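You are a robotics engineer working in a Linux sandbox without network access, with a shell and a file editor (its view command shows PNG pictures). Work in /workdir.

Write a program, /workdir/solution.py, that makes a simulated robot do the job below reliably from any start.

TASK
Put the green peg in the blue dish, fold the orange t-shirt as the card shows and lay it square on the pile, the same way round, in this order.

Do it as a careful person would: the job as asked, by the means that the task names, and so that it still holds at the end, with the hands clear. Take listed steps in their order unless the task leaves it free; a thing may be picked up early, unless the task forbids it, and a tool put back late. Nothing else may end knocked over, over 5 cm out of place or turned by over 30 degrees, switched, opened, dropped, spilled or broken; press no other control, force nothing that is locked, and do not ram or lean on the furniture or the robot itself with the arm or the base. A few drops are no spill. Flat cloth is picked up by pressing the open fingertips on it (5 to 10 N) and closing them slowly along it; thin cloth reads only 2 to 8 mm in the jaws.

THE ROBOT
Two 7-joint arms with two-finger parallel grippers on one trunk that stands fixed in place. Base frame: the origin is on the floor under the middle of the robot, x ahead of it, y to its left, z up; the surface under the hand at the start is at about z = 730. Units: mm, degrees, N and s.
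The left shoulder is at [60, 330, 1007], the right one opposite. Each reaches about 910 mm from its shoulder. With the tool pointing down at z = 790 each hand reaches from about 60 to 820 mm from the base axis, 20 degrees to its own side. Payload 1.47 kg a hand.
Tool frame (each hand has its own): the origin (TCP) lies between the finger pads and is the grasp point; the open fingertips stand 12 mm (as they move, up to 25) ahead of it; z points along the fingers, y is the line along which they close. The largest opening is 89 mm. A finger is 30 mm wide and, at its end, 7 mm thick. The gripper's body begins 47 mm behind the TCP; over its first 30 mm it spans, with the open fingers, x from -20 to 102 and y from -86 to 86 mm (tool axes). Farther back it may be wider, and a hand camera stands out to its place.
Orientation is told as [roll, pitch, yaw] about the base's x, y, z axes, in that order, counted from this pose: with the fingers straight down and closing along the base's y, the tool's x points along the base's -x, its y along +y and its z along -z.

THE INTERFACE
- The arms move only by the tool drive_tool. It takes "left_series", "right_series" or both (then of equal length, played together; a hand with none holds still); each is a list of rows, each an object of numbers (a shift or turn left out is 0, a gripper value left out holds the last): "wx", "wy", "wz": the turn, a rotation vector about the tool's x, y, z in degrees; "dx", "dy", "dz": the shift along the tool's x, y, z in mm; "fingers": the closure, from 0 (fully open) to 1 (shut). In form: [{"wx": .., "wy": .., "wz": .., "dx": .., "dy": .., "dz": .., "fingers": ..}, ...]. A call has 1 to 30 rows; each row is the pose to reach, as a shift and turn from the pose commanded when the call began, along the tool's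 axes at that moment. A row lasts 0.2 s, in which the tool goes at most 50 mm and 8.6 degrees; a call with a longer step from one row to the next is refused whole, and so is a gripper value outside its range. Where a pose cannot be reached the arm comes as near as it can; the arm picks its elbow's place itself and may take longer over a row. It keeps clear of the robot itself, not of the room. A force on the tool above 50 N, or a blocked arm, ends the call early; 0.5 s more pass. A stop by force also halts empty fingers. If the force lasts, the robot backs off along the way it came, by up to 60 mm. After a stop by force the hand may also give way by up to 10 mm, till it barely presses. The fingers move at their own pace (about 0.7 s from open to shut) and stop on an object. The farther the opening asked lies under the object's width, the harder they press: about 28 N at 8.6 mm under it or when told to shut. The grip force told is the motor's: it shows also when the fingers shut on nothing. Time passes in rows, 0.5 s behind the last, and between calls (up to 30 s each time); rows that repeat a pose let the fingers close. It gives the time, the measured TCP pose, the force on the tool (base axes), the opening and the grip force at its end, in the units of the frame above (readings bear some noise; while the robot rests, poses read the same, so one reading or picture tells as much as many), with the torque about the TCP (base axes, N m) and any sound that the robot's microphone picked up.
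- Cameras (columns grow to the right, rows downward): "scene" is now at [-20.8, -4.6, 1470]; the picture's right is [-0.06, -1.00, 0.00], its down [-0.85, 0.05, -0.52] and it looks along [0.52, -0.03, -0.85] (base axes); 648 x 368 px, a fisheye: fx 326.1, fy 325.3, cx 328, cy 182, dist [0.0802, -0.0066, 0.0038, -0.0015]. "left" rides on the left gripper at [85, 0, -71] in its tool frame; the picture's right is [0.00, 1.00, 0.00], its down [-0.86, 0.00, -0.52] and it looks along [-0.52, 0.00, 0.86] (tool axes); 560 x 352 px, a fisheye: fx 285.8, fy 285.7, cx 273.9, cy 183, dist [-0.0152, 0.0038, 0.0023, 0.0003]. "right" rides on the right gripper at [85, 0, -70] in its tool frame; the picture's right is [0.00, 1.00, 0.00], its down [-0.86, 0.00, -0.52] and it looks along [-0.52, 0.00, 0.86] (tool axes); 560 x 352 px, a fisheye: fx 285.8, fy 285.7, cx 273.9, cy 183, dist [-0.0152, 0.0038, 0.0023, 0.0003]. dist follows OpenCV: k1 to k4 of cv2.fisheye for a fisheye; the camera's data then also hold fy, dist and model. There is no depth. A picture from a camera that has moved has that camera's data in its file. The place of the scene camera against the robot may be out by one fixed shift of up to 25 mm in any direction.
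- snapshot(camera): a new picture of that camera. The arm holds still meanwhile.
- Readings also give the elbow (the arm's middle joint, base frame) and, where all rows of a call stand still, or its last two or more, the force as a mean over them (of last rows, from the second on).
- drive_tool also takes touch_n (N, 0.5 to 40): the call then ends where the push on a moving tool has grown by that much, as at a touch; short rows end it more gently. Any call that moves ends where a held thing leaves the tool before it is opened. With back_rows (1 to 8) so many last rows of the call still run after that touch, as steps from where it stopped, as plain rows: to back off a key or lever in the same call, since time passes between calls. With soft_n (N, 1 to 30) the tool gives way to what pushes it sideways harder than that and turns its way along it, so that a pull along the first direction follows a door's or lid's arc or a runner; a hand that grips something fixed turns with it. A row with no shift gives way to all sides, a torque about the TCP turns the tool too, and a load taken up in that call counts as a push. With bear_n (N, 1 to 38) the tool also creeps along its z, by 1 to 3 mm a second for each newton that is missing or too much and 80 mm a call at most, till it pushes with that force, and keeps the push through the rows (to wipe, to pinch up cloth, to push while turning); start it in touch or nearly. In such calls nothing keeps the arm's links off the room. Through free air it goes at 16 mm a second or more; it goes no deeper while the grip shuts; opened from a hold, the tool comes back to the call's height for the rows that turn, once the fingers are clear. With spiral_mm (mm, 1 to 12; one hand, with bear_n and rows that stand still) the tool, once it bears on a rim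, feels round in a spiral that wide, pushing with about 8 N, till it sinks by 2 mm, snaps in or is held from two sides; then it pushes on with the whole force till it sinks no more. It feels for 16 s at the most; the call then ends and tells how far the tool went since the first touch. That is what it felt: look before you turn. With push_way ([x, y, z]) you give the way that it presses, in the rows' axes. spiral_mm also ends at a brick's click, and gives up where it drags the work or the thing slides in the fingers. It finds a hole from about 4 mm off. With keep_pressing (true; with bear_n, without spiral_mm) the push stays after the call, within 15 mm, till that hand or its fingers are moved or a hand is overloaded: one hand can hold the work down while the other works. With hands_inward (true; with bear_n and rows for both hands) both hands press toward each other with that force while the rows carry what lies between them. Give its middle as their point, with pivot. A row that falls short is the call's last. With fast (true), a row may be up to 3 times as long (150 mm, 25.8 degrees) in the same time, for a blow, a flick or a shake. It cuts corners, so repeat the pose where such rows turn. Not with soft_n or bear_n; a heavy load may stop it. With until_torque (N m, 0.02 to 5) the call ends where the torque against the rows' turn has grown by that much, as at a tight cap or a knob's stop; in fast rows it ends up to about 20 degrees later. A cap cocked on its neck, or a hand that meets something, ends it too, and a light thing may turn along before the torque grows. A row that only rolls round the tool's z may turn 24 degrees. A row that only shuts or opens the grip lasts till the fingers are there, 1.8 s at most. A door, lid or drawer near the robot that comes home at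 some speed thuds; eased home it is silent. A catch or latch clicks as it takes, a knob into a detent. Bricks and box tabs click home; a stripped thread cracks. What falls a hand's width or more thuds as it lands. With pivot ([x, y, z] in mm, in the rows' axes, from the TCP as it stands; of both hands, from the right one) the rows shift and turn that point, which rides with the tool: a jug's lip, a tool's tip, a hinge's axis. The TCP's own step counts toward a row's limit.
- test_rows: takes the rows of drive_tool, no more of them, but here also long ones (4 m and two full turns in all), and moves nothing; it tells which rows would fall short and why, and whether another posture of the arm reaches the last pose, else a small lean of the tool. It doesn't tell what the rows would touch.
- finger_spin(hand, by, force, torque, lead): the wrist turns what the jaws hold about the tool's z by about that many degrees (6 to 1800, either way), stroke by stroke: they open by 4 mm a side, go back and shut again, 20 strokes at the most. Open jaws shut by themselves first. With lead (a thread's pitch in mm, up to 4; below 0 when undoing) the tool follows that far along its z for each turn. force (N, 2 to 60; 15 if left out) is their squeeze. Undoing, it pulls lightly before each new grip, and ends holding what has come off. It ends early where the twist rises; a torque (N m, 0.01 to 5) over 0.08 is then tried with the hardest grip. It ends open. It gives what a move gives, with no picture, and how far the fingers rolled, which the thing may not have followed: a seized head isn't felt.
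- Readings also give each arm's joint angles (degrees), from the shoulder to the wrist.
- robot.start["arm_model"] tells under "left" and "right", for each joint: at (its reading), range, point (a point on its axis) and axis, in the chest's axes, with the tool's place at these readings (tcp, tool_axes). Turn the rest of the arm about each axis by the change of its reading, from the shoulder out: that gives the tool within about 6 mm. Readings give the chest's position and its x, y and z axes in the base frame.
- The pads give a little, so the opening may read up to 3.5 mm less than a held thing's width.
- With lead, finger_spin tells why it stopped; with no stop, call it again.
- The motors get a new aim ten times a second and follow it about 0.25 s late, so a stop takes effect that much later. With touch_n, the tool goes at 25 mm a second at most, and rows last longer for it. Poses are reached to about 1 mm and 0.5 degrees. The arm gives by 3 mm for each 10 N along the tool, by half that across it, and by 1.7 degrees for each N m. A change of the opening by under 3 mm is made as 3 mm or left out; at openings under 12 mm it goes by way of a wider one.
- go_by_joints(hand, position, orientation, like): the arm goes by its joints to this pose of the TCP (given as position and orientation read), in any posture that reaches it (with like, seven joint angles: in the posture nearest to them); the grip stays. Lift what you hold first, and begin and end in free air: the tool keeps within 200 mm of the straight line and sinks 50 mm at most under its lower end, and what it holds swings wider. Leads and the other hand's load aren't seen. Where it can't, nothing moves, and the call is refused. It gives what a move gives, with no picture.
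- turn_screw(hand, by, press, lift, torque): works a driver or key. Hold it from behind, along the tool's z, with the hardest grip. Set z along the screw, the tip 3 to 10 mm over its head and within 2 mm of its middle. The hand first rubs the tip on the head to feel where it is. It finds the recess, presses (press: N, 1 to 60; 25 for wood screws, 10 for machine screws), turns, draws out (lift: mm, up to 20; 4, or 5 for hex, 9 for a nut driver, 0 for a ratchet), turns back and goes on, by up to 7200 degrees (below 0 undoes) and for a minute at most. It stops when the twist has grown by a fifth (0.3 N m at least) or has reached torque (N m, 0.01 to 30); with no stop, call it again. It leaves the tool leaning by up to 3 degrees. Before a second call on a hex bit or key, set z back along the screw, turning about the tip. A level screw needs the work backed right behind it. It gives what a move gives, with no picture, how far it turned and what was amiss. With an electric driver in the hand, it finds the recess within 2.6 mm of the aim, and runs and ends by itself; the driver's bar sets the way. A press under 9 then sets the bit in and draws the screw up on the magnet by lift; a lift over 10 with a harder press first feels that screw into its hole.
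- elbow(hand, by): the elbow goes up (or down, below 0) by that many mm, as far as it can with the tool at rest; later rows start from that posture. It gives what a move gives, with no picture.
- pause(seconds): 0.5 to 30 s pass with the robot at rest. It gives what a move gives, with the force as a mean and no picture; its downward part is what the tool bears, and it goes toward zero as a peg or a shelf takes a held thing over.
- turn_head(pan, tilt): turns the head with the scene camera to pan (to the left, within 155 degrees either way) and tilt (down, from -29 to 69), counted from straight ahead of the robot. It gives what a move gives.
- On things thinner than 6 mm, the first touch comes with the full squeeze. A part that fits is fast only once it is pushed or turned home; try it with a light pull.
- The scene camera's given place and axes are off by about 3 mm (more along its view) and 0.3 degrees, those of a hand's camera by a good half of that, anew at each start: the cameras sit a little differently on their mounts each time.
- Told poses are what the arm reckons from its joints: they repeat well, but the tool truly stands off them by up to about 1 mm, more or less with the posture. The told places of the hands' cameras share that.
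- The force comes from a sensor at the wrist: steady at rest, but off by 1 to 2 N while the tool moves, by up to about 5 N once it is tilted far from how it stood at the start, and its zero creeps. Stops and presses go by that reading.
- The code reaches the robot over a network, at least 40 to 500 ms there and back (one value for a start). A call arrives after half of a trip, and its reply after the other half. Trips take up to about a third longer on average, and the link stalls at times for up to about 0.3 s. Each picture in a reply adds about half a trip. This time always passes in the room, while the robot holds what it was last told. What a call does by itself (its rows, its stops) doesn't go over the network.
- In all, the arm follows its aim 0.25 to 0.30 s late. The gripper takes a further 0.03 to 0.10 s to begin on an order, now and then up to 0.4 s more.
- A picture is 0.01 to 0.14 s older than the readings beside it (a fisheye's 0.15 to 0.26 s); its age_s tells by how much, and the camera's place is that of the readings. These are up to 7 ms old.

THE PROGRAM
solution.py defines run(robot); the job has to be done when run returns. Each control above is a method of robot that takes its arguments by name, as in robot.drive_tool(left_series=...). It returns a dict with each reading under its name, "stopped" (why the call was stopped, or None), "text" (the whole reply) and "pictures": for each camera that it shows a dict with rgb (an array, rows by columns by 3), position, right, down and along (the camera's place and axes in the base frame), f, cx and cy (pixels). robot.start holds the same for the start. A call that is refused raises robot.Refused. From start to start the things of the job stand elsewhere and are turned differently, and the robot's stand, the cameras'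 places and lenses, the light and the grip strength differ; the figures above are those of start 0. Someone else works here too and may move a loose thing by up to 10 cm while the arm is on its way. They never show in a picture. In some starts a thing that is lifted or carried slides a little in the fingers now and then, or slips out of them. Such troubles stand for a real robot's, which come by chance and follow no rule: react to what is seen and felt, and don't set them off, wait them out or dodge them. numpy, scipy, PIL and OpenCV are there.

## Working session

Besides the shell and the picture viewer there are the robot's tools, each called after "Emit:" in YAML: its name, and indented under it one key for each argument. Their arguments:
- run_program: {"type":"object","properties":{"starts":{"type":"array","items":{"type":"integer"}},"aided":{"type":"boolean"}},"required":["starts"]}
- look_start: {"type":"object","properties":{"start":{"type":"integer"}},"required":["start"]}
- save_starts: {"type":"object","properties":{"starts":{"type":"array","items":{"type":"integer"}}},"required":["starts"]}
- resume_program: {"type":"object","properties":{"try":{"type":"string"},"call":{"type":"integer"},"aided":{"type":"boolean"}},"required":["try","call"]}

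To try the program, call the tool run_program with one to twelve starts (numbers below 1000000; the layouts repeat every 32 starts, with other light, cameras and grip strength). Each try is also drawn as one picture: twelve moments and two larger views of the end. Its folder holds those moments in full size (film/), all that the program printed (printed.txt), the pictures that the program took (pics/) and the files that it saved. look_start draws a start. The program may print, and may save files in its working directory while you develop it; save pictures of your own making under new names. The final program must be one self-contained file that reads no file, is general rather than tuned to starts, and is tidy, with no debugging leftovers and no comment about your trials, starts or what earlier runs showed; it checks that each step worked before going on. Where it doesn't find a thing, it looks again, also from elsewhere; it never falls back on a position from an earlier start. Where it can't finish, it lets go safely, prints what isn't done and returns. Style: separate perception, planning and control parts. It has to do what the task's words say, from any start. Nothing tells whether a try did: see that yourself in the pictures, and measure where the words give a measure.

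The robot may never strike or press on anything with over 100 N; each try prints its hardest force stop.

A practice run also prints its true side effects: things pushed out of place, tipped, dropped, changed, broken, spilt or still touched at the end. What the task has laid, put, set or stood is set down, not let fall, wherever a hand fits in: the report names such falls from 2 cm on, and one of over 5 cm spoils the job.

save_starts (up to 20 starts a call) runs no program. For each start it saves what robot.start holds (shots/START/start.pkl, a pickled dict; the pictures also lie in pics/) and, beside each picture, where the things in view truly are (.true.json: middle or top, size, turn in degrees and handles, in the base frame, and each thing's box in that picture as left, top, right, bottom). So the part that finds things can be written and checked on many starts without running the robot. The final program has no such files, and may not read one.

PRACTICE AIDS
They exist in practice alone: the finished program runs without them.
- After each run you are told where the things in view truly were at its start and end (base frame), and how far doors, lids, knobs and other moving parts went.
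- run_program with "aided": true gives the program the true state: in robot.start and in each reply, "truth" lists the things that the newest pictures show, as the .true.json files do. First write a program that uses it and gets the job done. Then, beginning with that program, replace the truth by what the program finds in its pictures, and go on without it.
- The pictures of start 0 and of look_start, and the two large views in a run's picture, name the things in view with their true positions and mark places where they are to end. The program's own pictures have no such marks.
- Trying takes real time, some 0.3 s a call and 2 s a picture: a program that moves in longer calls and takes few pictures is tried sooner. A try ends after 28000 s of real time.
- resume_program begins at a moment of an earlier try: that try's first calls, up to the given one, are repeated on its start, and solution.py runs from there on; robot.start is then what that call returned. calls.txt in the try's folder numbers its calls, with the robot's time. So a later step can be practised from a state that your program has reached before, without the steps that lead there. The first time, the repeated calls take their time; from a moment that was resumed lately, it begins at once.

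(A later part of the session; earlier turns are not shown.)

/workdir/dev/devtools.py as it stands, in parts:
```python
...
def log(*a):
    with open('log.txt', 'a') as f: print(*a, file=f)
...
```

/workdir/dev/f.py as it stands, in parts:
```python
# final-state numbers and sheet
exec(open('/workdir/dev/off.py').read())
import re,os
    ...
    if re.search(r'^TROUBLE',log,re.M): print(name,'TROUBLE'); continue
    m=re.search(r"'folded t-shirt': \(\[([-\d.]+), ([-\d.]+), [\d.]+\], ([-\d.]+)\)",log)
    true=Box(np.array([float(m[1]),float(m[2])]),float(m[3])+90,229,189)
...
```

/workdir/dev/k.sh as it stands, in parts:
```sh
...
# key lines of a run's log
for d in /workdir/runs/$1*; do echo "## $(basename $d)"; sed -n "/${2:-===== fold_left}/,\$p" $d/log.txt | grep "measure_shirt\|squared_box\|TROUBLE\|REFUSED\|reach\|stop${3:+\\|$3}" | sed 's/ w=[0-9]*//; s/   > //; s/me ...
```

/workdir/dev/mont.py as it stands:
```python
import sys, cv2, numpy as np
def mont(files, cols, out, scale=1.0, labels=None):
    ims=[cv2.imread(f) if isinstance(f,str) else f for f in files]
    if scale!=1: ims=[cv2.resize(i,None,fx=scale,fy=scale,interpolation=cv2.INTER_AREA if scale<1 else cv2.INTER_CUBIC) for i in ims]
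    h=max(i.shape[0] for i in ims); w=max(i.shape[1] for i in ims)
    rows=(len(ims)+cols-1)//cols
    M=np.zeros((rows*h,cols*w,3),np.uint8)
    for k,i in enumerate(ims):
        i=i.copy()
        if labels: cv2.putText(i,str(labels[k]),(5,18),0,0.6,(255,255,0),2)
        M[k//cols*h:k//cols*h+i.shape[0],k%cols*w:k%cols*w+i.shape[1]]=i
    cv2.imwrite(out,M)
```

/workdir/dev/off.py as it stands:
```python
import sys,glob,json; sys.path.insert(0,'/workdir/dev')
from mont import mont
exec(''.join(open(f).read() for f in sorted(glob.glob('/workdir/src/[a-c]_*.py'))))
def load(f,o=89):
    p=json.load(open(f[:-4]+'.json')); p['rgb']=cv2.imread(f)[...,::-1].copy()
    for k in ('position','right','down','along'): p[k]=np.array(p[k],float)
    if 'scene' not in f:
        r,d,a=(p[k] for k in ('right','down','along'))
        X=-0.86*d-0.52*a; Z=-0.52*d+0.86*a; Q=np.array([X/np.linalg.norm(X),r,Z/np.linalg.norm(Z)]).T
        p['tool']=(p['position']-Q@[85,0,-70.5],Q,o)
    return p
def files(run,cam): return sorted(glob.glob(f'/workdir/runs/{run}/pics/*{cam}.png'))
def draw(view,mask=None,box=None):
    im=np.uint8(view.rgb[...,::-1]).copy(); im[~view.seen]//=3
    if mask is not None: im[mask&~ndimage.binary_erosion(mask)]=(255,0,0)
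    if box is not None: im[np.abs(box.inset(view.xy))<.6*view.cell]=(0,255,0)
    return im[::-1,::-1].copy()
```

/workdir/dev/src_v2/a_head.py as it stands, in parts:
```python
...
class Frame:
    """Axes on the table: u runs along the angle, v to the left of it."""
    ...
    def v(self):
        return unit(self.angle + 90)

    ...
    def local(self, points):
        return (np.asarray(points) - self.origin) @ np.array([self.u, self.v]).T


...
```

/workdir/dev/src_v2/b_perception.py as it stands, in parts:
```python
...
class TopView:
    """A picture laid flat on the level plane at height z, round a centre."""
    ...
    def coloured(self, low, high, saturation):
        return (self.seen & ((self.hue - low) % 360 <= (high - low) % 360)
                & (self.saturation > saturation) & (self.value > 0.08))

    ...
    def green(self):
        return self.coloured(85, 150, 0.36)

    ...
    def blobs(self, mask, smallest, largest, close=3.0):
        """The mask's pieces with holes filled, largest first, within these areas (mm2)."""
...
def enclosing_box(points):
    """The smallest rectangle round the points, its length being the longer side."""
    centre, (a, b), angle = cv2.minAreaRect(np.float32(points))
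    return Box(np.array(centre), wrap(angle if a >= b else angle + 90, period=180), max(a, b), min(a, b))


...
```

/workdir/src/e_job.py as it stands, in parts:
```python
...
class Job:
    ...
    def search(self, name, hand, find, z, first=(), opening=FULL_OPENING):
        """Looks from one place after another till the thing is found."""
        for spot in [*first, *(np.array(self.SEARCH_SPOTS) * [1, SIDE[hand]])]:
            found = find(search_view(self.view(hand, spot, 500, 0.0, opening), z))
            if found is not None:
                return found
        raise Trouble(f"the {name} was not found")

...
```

View /workdir/dev/m1.png

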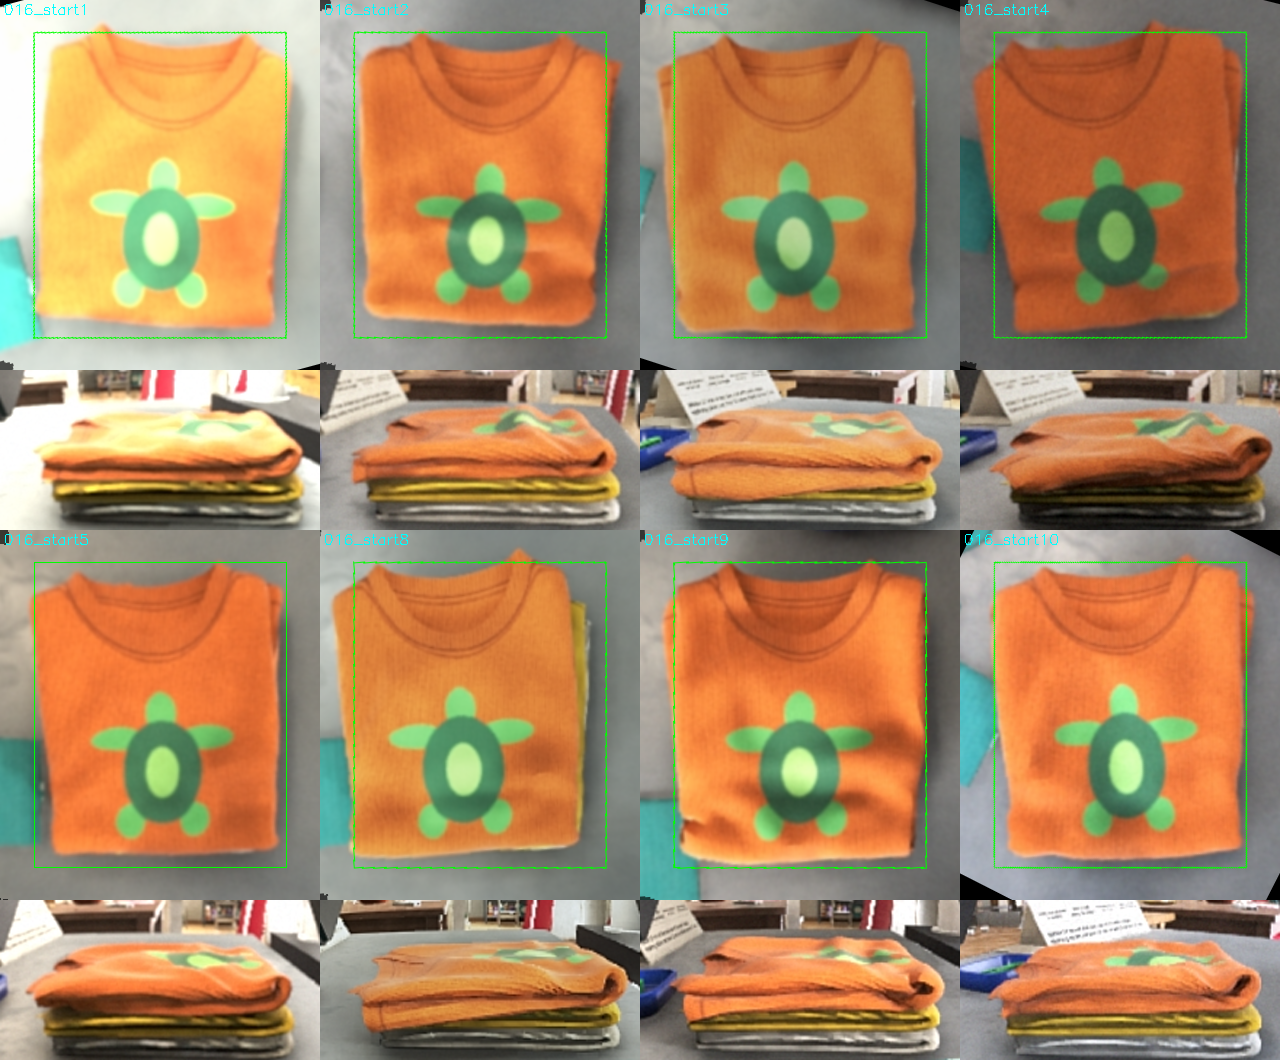

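```bash
cd /workdir && cat dev/c.py; python3 dev/c.py 016 | cut -c1-220; for s in 2 8; do echo "# $s"; sed -n '/===== fold_left/,$p' runs/016_start$s/log.txt | grep "find_edge\|=====\|let_go\|pinch" | awk '/pinch/{n++; if(n%3!=0) next} {print}' | sed 's/ w=[0-9]*//; s/J\[[^]]*\]//g; s/ln\[[^]]*\]//g' | cut -c1-150; done
```

```text
# carry trace in the frame of the hands
import re,sys,glob,numpy as np
for d in sorted(glob.glob('/workdir/runs/'+sys.argv[1]+'*')):
    t=open(d+'/log.txt').read()
    if '= lay_on_pile' not in t: continue
    print('##',d[14:],re.search(r"'folded t-shirt': \(.*?\)",t)[0],re.findall(r'find_pile (Box.*)',t)[-1],re.findall(r'top_height (.*)',t)[-1])
    H=None
    for l in t[t.index('= lay_on_pile'):].split('\n'):
        m=re.search(r'L (\[.*?\]) ln(\[.*?\]).* o([\d.]+) .*R (\[.*?\]) ln(\[.*?\]).* o([\d.]+) ',l)
        if m and ('lay_on' in l.split()[1] or 'pinch' in l) and 'withdraw' not in l and float(m[3])<20: H=np.array(eval(m[1])),np.array(eval(m[4])); info=f'ln{m[2]}{m[5]} o{m[3]},{m[6]}'
        m=re.search(r'top_(\d+) own_(\[.*\]\]).*neck(\[.*\])',l)
        if m and H:
            c=(H[0]+H[1])/2; v=(H[0]-H[1])[:2]; v/=np.linalg.norm(v); u=np.array([v[1],-v[0]])
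            f=lambda p:[round((p[:2]-c[:2])@u),round((p[:2]-c[:2])@v),round(p[2])]
            print(' ',np.round(c).astype(int).tolist(),round(np.degrees(np.arctan2(u[1],u[0])),1),info,'top',m[1],str([f(np.array(p)) for p in eval(m[2])+[eval(m[3])]]).replace(' ',''))
## 016_start1 'folded t-shirt': ([465.0, 264.0, 761.0], -105.0) Box [466.0, 263.6] a-14.3 221x178  766.0 
  [475, -124, 987] 14.6 ln[0,0][0,0] o6.8,8.0 top 1011 [[-32,17,798],[-28,-37,803],[-1,52,892],[-12,-64,899],[-5,-12,801]]
  [602, 234, 987] -14.6 ln[15,-4][18,0] o6.8,7.7 top 1013 [[-14,14,794],[-8,-35,802],[9,52,889],[3,-62,898],[18,-14,801]]
  [602, 234, 987] -14.6 ln[15,-4][18,0] o6.8,7.7 top 1013 [[-14,14,794],[-9,-35,802],[9,52,889],[3,-62,898],[18,-14,801]]
  [394, 288, 792] -14.9 ln[6,-1][5,-1] o6.8,7.7 top 817 [[175,16,781],[169,-40,781],[92,53,786],[81,-63,781],[176,-14,781]]
  [394, 288, 792] -14.9 ln[6,-1][5,-1] o6.8,7.7 top 803 [[175,16,781],[169,-40,781],[92,53,787],[83,-64,781],[177,-15,781]]
## 016_start10 'folded t-shirt': ([479.0, 257.0, 761.0], -63.0) Box [479.0, 255.1] a28.7 223x179  766.0 
  [478, -169, 982] 18.6 ln[0,0][0,0] o7.5,6.7 top 1006 [[-3,27,793],[-6,-51,792],[8,48,871],[1,-51,885],[20,-5,792]]
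  [599, 325, 984] 27.9 ln[13,7][26,20] o7.2,6.7 top 1007 [[-11,30,791],[1,-42,792],[13,42,869],[9,-47,885],[19,-7,794]]
  [599, 325, 984] 27.9 ln[13,7][26,20] o7.2,6.7 top 1007 [[-8,30,791],[2,-43,792],[13,41,869],[10,-47,885],[21,-7,794]]
  [599, 325, 984] 27.9 ln[13,7][26,20] o7.2,6.7 top 1007 [[-8,30,791],[2,-42,792],[14,42,869],[10,-46,885],[21,-7,794]]
  [411, 224, 792] 27.9 ln[5,2][5,2] o7.2,6.7 top 817 [[175,41,779],[176,-52,779],[106,51,786],[95,-47,783],[181,0,777]]
  [411, 224, 792] 27.9 ln[5,2][5,2] o7.2,6.7 top 804 [[175,41,779],[177,-52,778],[107,52,786],[96,-47,783],[181,0,776]]
## 016_start2 'folded t-shirt': ([450.0, 251.0, 761.0], -82.0) Box [449.2, 249.6] a8.7 222x180  764.0 
  [471, -109, 983] 11.2 ln[0,0][0,0] o6.8,7.9 top 1004 [[-14,28,785],[-14,-48,792],[5,57,882],[-3,-58,881],[6,-9,797]]
  [588, 275, 982] 8.4 ln[14,2][20,8] o6.8,7.9 top 1005 [[-6,32,781],[7,-44,789],[15,58,881],[10,-53,878],[21,-9,796]]
  [588, 275, 982] 8.4 ln[14,2][20,8] o6.8,7.9 top 1005 [[-9,31,781],[4,-44,789],[14,58,881],[9,-54,877],[19,-8,796]]
  [588, 275, 982] 8.4 ln[14,2][20,8] o6.8,7.9 top 1005 [[-9,31,781],[4,-44,789],[15,58,881],[9,-54,878],[19,-8,796]]
  [374, 244, 789] 7.6 ln[6,1][5,1] o6.8,7.9 top 811 [[186,38,778],[177,-54,780],[99,56,790],[98,-56,782],[177,-10,780]]
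  [374, 244, 789] 7.6 ln[6,1][5,1] o6.8,7.9 top 807 [[186,38,778],[177,-54,780],[100,56,790],[99,-57,783],[177,-10,780]]
## 016_start3 'folded t-shirt': ([429.0, 224.0, 761.0], -72.0) Box [425.9, 223.5] a19.1 222x179  766.0 
  [478, -179, 985] 21.8 ln[0,0][0,0] o6.8,7.5 top 1007 [[-6,68,794],[1,-35,791],[9,41,885],[1,-53,883],[21,1,793]]
  [556, 274, 984] 18.9 ln[14,5][17,7] o6.8,7.5 top 1006 [[-5,71,789],[-7,-32,790],[7,39,883],[0,-51,881],[16,-1,793]]
  [556, 274, 984] 18.9 ln[14,5][17,7] o6.8,7.5 top 1006 [[-4,72,790],[-3,-32,790],[8,40,883],[2,-51,881],[21,-1,793]]
  [353, 203, 791] 18.7 ln[5,2][5,2] o6.8,7.5 top 815 [[179,74,778],[175,-39,782],[95,41,786],[91,-54,785],[180,-3,781]]
  [353, 203, 791] 18.7 ln[5,2][5,2] o6.8,7.5 top 801 [[179,74,778],[176,-38,781],[96,41,785],[91,-54,784],[181,-3,780]]
## 016_start4 'folded t-shirt': ([401.0, 199.0, 761.0], -76.0) Box [402.9, 197.8] a15.3 224x181  766.0 
  [479, -180, 988] 22.8 ln[0,0][0,0] o7.5,7.2 top 1011 [[-16,31,803],[-11,-49,796],[4,56,874],[-3,-53,869],[10,13,797]]
  [536, 239, 990] 15.8 ln[14,4][15,4] o7.5,7.2 top 1010 [[-16,27,803],[-13,-53,796],[8,54,872],[-1,-54,869],[9,10,798]]
  [536, 239, 990] 15.8 ln[14,4][15,4] o7.5,7.2 top 1010 [[-13,27,803],[-9,-53,796],[9,54,872],[1,-54,869],[12,10,798]]
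  [326, 182, 792] 15.1 ln[5,2][5,1] o7.5,7.2 top 815 [[167,39,781],[178,-45,777],[105,62,785],[112,-47,783],[178,22,779]]
  [326, 182, 792] 15.1 ln[5,2][5,1] o7.5,7.2 top 809 [[167,39,780],[178,-45,776],[106,61,785],[113,-47,783],[179,22,778]]
## 016_start5 'folded t-shirt': ([422.0, 241.0, 761.0], -90.0) Box [418.9, 239.5] a1.3 223x180  762.0 
  [482, -174, 978] 21.3 ln[0,0][0,0] o7.2,7.5 top 1001 [[-15,25,785],[-9,-38,782],[6,42,879],[-2,-50,872],[10,6,791]]
  [558, 247, 978] 0.4 ln[15,0][15,0] o7.2,7.2 top 1001 [[-9,24,783],[-4,-40,781],[12,42,876],[3,-49,871],[14,4,791]]
  [558, 247, 978] 0.4 ln[15,0][15,0] o7.2,7.2 top 1001 [[-9,23,783],[-2,-41,781],[13,41,875],[4,-50,871],[16,3,791]]
  [558, 247, 978] 0.4 ln[15,0][15,0] o7.2,7.2 top 1001 [[-9,23,783],[-1,-41,781],[13,41,875],[4,-50,871],[16,3,791]]
  [345, 243, 788] 0.7 ln[6,0][6,0] o7.5,7.5 top 811 [[179,30,777],[181,-45,780],[99,43,789],[100,-55,783],[177,4,780]]
  [345, 243, 788] 0.7 ln[6,0][6,0] o7.5,7.5 top 804 [[179,30,777],[181,-45,779],[101,43,788],[101,-54,782],[177,4,779]]
## 016_start8 'folded t-shirt': ([464.0, 288.0, 761.0], -95.0) Box [464.9, 291.4] a-4.3 223x179  762.0 
  [474, -114, 982] 16.0 ln[0,0][0,0] o7.3,7.5 top 1008 [[3,41,790],[2,-22,791],[15,57,893],[5,-53,881],[31,5,797]]
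  [605, 287, 982] -3.4 ln[15,-1][23,7] o7.3,7.3 top 1008 [[-13,39,787],[-5,-14,791],[14,54,889],[10,-49,880],[13,3,797]]
  [605, 287, 982] -3.4 ln[15,-1][23,7] o7.3,7.3 top 1009 [[-11,38,787],[-4,-18,791],[14,53,889],[11,-51,881],[15,0,797]]
  [605, 287, 982] -3.4 ln[15,-1][23,7] o7.3,7.3 top 1009 [[-11,38,787],[-4,-17,791],[14,53,889],[11,-51,881],[15,0,797]]
  [390, 304, 788] -3.9 ln[5,-1][6,0] o7.3,7.5 top 815 [[177,47,779],[175,-21,781],[91,58,787],[96,-53,786],[179,8,781]]
  [390, 304, 788] -3.9 ln[5,-1][6,0] o7.3,7.5 top 804 [[178,47,779],[176,-21,781],[91,59,786],[97,-53,785],[180,8,780]]
## 016_start9 'folded t-shirt': ([469.0, 299.0, 761.0], -94.0) Box [468.4, 299.0] a-2.7 222x180  766.0 
  [478, -131, 982] 24.2 ln[0,0][0,0] o8.5,7.6 top 1008 [[-3,47,794],[1,-58,792],[17,37,878],[-3,-51,883],[23,-6,793]]
  [608, 297, 983] -4.0 ln[15,-1][25,9] o8.1,7.6 top 1007 [[-3,45,791],[1,-43,791],[16,35,875],[3,-37,874],[26,-8,793]]
  [608, 297, 983] -4.0 ln[15,-1][25,9] o8.1,7.6 top 1007 [[-10,48,791],[1,-39,791],[14,35,875],[0,-35,874],[20,-6,793]]
  [608, 297, 983] -4.0 ln[15,-1][25,9] o8.1,7.6 top 1007 [[-10,48,791],[0,-39,791],[13,36,875],[0,-35,874],[18,-6,793]]
  [393, 308, 792] -2.4 ln[5,0][6,0] o8.5,7.6 top 817 [[173,49,780],[175,-55,779],[103,40,791],[99,-42,781],[178,-8,778]]
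  [393, 308, 792] -2.4 ln[5,0][6,0] o8.5,7.6 top 806 [[173,50,780],[175,-55,779],[104,40,791],[99,-42,780],[178,-7,778]]
# 2
===== fold_left_side
   > find_edge [639.3, 144.0] from [639.3, 145.0]
   > find_edge [324.1, 52.1] from [324.1, 53.1]
77 pinch/take t=140.1 | L [639.1,117.9,742.6]  F[0,0,0] o2.9 g5  | R [324.3,26.4,743.6]  F[1,0,0] o3.2 g6 
===== fold_right_side
   > find_edge [639.1, -370.6] from [639.1, -372.6]
   > find_edge [323.1, -280.5] from [323.2, -279.5]
98 pinch/take t=187.3 | L [323.8,-253.7,742.2]  F[0,0,0] o2.9 g5  | R [638.9,-345.1,743.3]  F[0,0,0] o2.9 g4 
===== fold_in_half
   > find_edge [301.3, -53.7] from [297.3, -53.8]
   > find_edge [302.3, -181.7] from [299.3, -181.8]
119 pinch/take t=235.3 | L [332.4,-54.5,745.6]  F[0,0,0] o3.6 g28  | R [333.4,-181.0,747.3]  F[0,0,0] o5.0 g28 
===== turn_round
   > find_edge [532.2, -115.3] from [532.2, -115.3]
136 pinch/take t=273.8 | R [562.9,-115.3,749.4]  F[0,0,0] o4.7 g28 
===== lay_on_pile
   > find_edge [615.4, -11.0] from [617.4, -10.6]
   > find_edge [640.5, -136.6] from [646.4, -135.2]
156 pinch/take t=319.7 | L [584.9,-17.9,748.3]  F[0,0,0] o6.8 g13  | R [609.9,-143.7,750.0]  F[0,0,1] o7.9 g17 
# 8
===== fold_left_side
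   > find_edge [640.5, 145.0] from [640.5, 145.0]
   > find_edge [325.0, 52.1] from [325.0, 53.1]
77 pinch/take t=118.7 | L [640.4,119.4,743.6]  F[0,0,0] o2.1 g28  | R [324.5,26.1,743.5]  F[0,0,0] o3.1 g7 
===== fold_right_side
   > find_edge [641.4, -371.1] from [641.4, -371.1]
   > find_edge [325.7, -282.8] from [325.7, -281.8]
98 pinch/take t=161.2 | L [326.0,-257.5,743.1]  F[0,0,0] o3.6 g28  | R [640.9,-345.2,741.5]  F[0,0,0] o2.9 g3 
===== fold_in_half
   > find_edge [300.1, -51.4] from [296.1, -51.5]
   > find_edge [302.0, -179.4] from [297.1, -179.5]
119 pinch/take t=207.7 | L [331.4,-51.1,746.1]  F[0,0,0] o4.7 g28  | R [332.8,-179.1,745.7]  F[0,0,0] o6.5 g11 
===== turn_round
   > find_edge [530.7, -117.3] from [527.7, -117.3]
136 pinch/take t=246.2 | R [561.7,-117.5,747.3]  F[0,0,0] o6.5 g7 
===== lay_on_pile
   > find_edge [613.0, -18.7] from [621.3, -16.9]
   > find_edge [648.7, -141.9] from [648.8, -141.9]
156 pinch/take t=290.1 | L [582.4,-25.0,749.0]  F[0,0,1] o7.3 g25  | R [617.7,-149.1,748.7]  F[0,0,0] o7.5 g13 
```

```bash
cd /workdir && python3 - <<'E'
import cv2,glob,numpy as np
ims=[]
fs=sorted(glob.glob('runs/016_start1/pics/*left.png')); print(fs[:12])
ims.append(cv2.imread(fs[7]))
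for s in (8,4):
    L=sorted(glob.glob(f'runs/016_start{s}/pics/*left.png')); R=sorted(glob.glob(f'runs/016_start{s}/pics/*right.png'))
    ims+= [cv2.imread(L[-3]),cv2.imread(R[-1])]
S=sorted(glob.glob('runs/016_start8/pics/*scene.png')); ims.append(cv2.imread(S[-3])[:352,40:600])
cv2.imwrite('dev/m2.png',np.vstack([np.hstack([ims[0],ims[5]]),np.hstack(ims[1:3]),np.hstack(ims[3:5])]))
E
```

```text
['runs/016_start1/pics/000_left.png', 'runs/016_start1/pics/006_left.png', 'runs/016_start1/pics/011_left.png', 'runs/016_start1/pics/016_left.png', 'runs/016_start1/pics/021_left.png', 'runs/016_start1/pics/026_left.png', 'runs/016_start1/pics/033_left.png', 'runs/016_start1/pics/038_left.png', 'runs/016_start1/pics/046_left.png', 'runs/016_start1/pics/051_left.png', 'runs/016_start1/pics/058_left.png', 'runs/016_start1/pics/063_left.png']
```

View /workdir/dev/m2.png

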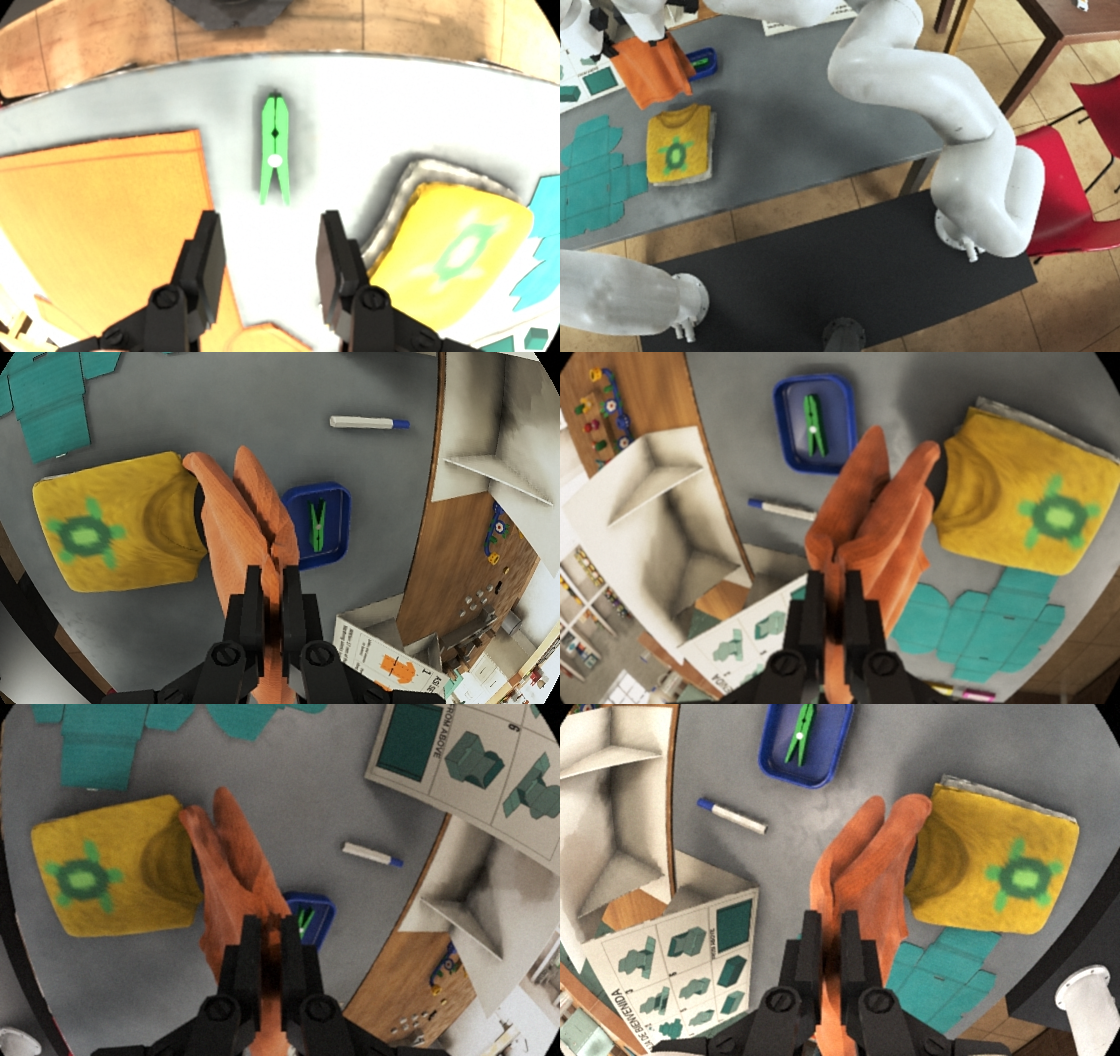

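```bash
cd /workdir && cat > dev/t8.py <<'E'
exec(open('/workdir/dev/off.py').read())
import re,os
for d in sorted(sum([glob.glob('/workdir/runs/'+a+'*') for a in sys.argv[1].split(',')],[])):
    t=open(d+'/log.txt').read()
    if '= lay_on_pile' not in t: continue
    pe=re.findall(r'find_pile Box (\[.*?\]) a(\S+)',t)[-1]; m=re.search(r"'folded t-shirt': \(\[([-\d.]+), ([-\d.]+), [\d.]+\], ([-\d.]+)\)",t)
    true=Frame(np.array([float(m[1]),float(m[2])]),float(m[3])+90)
    t=t[t.index('= lay_on_pile'):]
    b=re.findall(r'squared_box Box (\[.*?\]) a(\S+) (\d+)x(\d+)',t)[0]; B=Frame(np.array(eval(b[0])),float(b[1]))
    e=[B.local(eval(x))[0]-int(b[2])/2 for x in re.findall(r'find_edge (\[.*?\])',t)[-2:]]
    own=re.findall(r'own_(\[.*\]\]).*neck(\[.*\])',t)
    n0=B.local(np.array(eval(own[0][1]))[:2]); n1=true.local(np.array(eval(own[-1][1]))[:2]); 
    print(os.path.basename(d),'edges',np.round(e),'skew %.1f'%np.degrees((e[1]-e[0])/128),'neck0',np.round(n0),'neck1',np.round(n1),'pile err',np.round(true.local(eval(pe[0]))),'%.1f'%(float(pe[1])-true.angle))
E
python3 dev/t8.py 015,016; sed -n '/===== peg/,/===== fold_left/p' runs/016_start2/log.txt | cut -c1-150 | sed -n '14,40p'
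python3 - <<'E'
exec(open('/workdir/dev/off.py').read())
p=load('/workdir/runs/016_start1/pics/033_left.png',42); v=TopView(p,(323,104),160,742)
m=v.green(); print([ (enclosing_box(v.xy[b]).length,enclosing_box(v.xy[b]).width,b.sum()) for b in v.blobs(m,100,5000)])
c=(np.abs(v.xy[...,0]-323)<30)&(np.abs(v.xy[...,1]-104)<6); print(np.percentile(v.hue[c],[5,25,50,75,95]),np.percentile(v.saturation[c],[5,25,50,75,95]))
cv2.imwrite('/workdir/dev/m2.png',np.hstack([p['rgb'][:321,:,::-1],draw(v,m)]))
E
```

```text
015_start0 edges [-2.  4.] skew 2.8 neck0 [-85.  -3.] neck1 [94. -7.] pile err [ 1. -3.] 1.4
015_start11 edges [-2. -1.] skew 0.2 neck0 [-91.  -2.] neck1 [104.  -9.] pile err [-2. -0.] 0.7
015_start16 edges [-3. -0.] skew 1.1 neck0 [-88.   4.] neck1 [103.  -7.] pile err [-1. -2.] 1.5
015_start6 edges [-8. -7.] skew 0.6 neck0 [-94.  -2.] neck1 [99. -7.] pile err [-2. -1.] 0.9
016_start1 edges [-2. -9.] skew -3.0 neck0 [-93.   1.] neck1 [103. -10.] pile err [ 1. -0.] 0.7
016_start10 edges [-1.  1.] skew 0.5 neck0 [-94.  -3.] neck1 [106.   5.] pile err [-1. -2.] 1.7
016_start2 edges [-2. -6.] skew -1.8 neck0 [-91.  -6.] neck1 [101.  -8.] pile err [-1. -1.] 0.7
016_start3 edges [-4. -2.] skew 0.6 neck0 [-95.   1.] neck1 [103.   3.] pile err [-3.  0.] 1.1
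016_start4 edges [-7.  1.] skew 3.4 neck0 [-96.   0.] neck1 [102.  27.] pile err [ 2. -2.] 1.3
016_start5 edges [1. 1.] skew 0.1 neck0 [-88.  -1.] neck1 [100.   9.] pile err [-3. -2.] 1.3
016_start8 edges [-9. -0.] skew 3.8 neck0 [-91.  -3.] neck1 [105.  20.] pile err [1. 3.] 0.7
016_start9 edges [-3. -3.] skew 0.3 neck0 [-95.  -3.] neck1 [101.   1.] pile err [-1. -0.] 1.3
   > find_peg Box [473.3, 85.4] a-27.4 80x24 
27 travel/take_peg* t=39.9 w=54 | L [472.9,84.9,930.1] ln[0,0] F[0,0,0] o88.9 g0 J[-3,3,34,116,-2,62,-175]
28 travel/take_peg t=41.5 w=57 | L [473.0,85.1,824.9] ln[0,0] F[0,0,0] o41.8 g0 J[-1,13,33,124,-10,46,-170]
30 snap left 
   > find_peg Box [473.9, 86.5] a-27.2 85x22 
31 take_peg/put_peg_in_dish t=44.6 w=61 | L [473.5,86.2,762.3] ln[0,0] F[0,0,0] o41.8 g0 J[4,21,27,126,-16,37,-166]
32 take_peg/put_peg_in_dish t=46.6 w=63 | L [473.6,86.9,734.1] ln[0,0] F[0,0,0] o41.8 g0 J[5,25,25,126,-19,33,-163]
33 take_peg/put_peg_in_dish t=48.1 w=67 | L [473.6,86.9,734.3] ln[0,0] F[0,0,0] o19.4 g28 J[5,25,25,126,-19,33,-163]
34 set_peg_down/put_peg_in_dish t=53.9 w=72 | L [728.5,223.5,775.6] ln[0,0] F[0,0,0] o19.4 g28 J[7,52,4,67,-3,61,-80]
36 snap left cent[536,-115,732] top_737 own_[[304,-282,732],[305,51,732],[651,137,733],[651,-368,733]] lies1.0 neck[739,-115,732]
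   > dish_is_at True 
37 set_down/set_peg_down t=57.5 w=79 | L [728.1,223.8,756.2] ln[0,0] F[0,0,0] o19.4 g28 J[7,54,4,67,-3,59,-80]
38 set_down/set_peg_down t=60.3 w=82 | L [728.5,223.7,739.3] ln[0,0] F[0,0,0] o19.4 g28 J[7,55,4,67,-4,58,-80] stopped in row 10 (left hand): the forc
39 let_go/set_down t=62.4 w=84 | L [727.3,224.4,799.2] ln[0,0] F[0,0,-1] o34.6 g0 J[6,50,4,66,-4,64,-79]
40 travel/view t=64.6 w=86 | L [727.6,224.2,928.9] ln[0,0] F[0,0,0] o34.6 g0 J[7,47,5,50,-3,83,-79]
41 travel/view* t=66.1 w=87 | L [728.0,272.4,928.9] ln[0,-19] F[0,0,-1] o34.6 g0 J[-13,45,21,58,4,78,-90]
42 travel/view t=68.7 w=90 | L [727.7,273.0,911.2] ln[0,-19] F[0,-1,0] o88.9 g0 J[-14,46,21,60,5,76,-90]
44 snap left 
   > find_dish Box [728.0, 224.0] a-90.0 130x100 
   > find_peg Box [729.4, 223.1] a-90.0 80x21 
45 withdraw/put_peg_in_dish t=74.1 w=95 | L [430.4,380.1,1000.0] ln[0,0] F[0,0,0] o88.9 g0 J[-25,-21,15,128,6,73,-103]
===== fold_left_side
[(80.0, 23.0, np.int64(1513)), (60.99999237060547, 11.999998092651367, np.int64(440))]
[103.31700592 121.52389526 122.68909454 123.28394318 123.84691467] [0.2330733  0.46634567 0.52172118 0.54691911 0.60984253]
```

View /workdir/dev/m2.png

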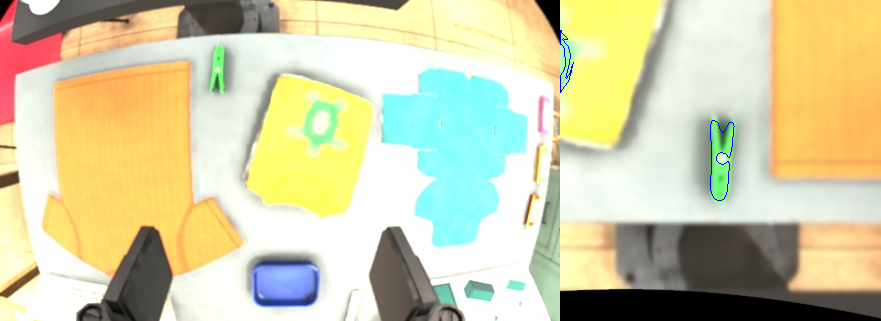

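```bash
cd /workdir && python3 - <<'E'
exec(open('/workdir/dev/off.py').read())
p=load('/workdir/runs/016_start1/pics/038_left.png',42); v=TopView(p,(323,104),160,742)
for s in (.36,.3,.25,.2):
  for c in (3,5):
    m=v.coloured(85,150,s); print(s,c,[(round(enclosing_box(v.xy[b]).length),round(enclosing_box(v.xy[b]).width),int(b.sum())) for b in v.blobs(m,100,5000,close=c)])
# saturation of neutral table and peg in all hover pictures
import re
for d in sorted(glob.glob('/workdir/runs/01[56]*')):
    t=open(d+'/log.txt').read(); m=re.search(r"'green peg': \(\[([-\d.]+), ([-\d.]+)",t); c=np.array([float(m[1]),float(m[2])])
    for f in sorted(glob.glob(d+'/pics/*left.png'))[1:12]:
        p=load(f,42)
        if abs(p['position'][2]-921)<4:
            v=TopView(p,c,60,742); g=v.coloured(85,150,.2); g=ndimage.binary_erosion(g,iterations=2)
            bg=v.seen&~ndimage.binary_dilation(v.saturation>.3,iterations=8)
            print(d[14:],'peg sat',np.percentile(v.saturation[g],[10,50]).round(2),'bg',np.percentile(v.saturation[bg],[50,99]).round(2),np.median(v.hue[bg]).round()); break
E
cat dev/tp.py | head -40
```

```text
0.36 3 [(40, 16, 589)]
0.36 5 [(60, 16, 698)]
0.3 3 [(75, 19, 1182)]
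0.3 5 [(75, 19, 1225)]
0.25 3 [(81, 21, 1307)]
0.25 5 [(81, 21, 1356)]
0.2 3 [(83, 22, 1422)]
0.2 5 [(83, 22, 1485)]
015_start0 peg sat [0.47 0.51] bg [0.09 0.12] 39.0
015_start11 peg sat [0.52 0.58] bg [0.08 0.11] 205.0
015_start16 peg sat [0.52 0.58] bg [0.07 0.12] 189.0
015_start6 peg sat [0.53 0.57] bg [0.06 0.12] 61.0
016_start1 peg sat [0.34 0.39] bg [0.02 0.07] 110.0
016_start10 peg sat [0.48 0.52] bg [0.05 0.11] 35.0
016_start2 peg sat [0.54 0.6 ] bg [0.03 0.05] 99.0
016_start3 peg sat [0.48 0.52] bg [0.04 0.08] 89.0
016_start4 peg sat [0.47 0.5 ] bg [0.02 0.05] 97.0
016_start5 peg sat [0.49 0.55] bg [0.07 0.1 ] 55.0
016_start8 peg sat [0.56 0.63] bg [0.06 0.09] 124.0
016_start9 peg sat [0.51 0.56] bg [0.09 0.14] 41.0
import sys,json,pickle,time; sys.path.insert(0,'/workdir/dev')
exec(open('/workdir/src/a_head.py').read()+open('/workdir/src/b_perception.py').read())
def truths(s):
    T={}
    for c in ['scene','left','right']:
        for t in json.load(open(f'/workdir/shots/{s}/pics/000_{c}.true.json'))['things']:
            if t['name']!='folded t-shirt' or t['centre'][2]>750: T[t['name']]=t
    return T
def pics(s):
    d=pickle.load(open(f'/workdir/shots/{s}/start.pkl','rb'))
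    for h in HANDS: d['pictures'][h]['tool']=(np.array(d[h+'_position']),Rotation.from_euler('xyz',d[h+'_orientation'],degrees=True).as_matrix()@TOOL_DOWN,d[h+'_opening'])
    return d['pictures']
if __name__=='__main__':
  t0=time.time()
  for s in range(20):
    T=truths(s); P=pics(s); out=f'{s:2d}'
    tp=T['folded t-shirt']; tpile=Box(np.array(tp['centre'][:2]),tp['yaw']+90,229,189)
    def err(b,c,a): return '      none      ' if b is None else '%4.0f%4.0f%5.1f'%(*(b.origin-c[:2]),wrap(b.angle-a,period=180))+' %3.0fx%3.0f'%(b.length,b.width)
    v=search_view(P['left'],767); pile=find_pile(v)
    out+=' pile '+err(pile,tp['centre'],tp['yaw']+90)+(' BACK' if pile and abs(pile.angle)>90 else '')
    if pile:
        try: out+=' z%.0f'%top_height(P['left'],P['right'],pile)
        except Trouble: out+=' z ? '
    out+=' peg '+err(find_peg(search_view(P['left'],740),tpile),T['green peg']['centre'],T['green peg']['yaw'])
    out+=' dish '+err(find_dish(search_view(P['left'],752)),T['kid dish']['top'],90)
    o=find_cloth(search_view(P['right'],733),tpile)
    if o is not None:
        sh=measure_shirt(o,mirror_axis(o)); c=np.mean(T['orange t-shirt']['own_corners'][:2],0)
        out+=' shirt %4.0f%4.0f%5.1f L%3.0f w%4.0f%5.0f'%(*(sh.origin-c[:2]),sh.angle,sh.length,sh.side_at(1,20),sh.side_at(-1,20))+str(sh.sleeve_tip(1).round())+str(sh.sleeve_tip(-1).round())+' %.0f'%sh.shoulder()
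    print(out)
  print(time.time()-t0)
  from mont import mont
  ims=[]
  for s in (0,1):
    p=pics(s)['left']; im=p['rgb'][...,::-1].copy(); im[clear_pixels(p)==0,1]+=60; ims.append(im)
  mont(ims,2,'m1.png')
```

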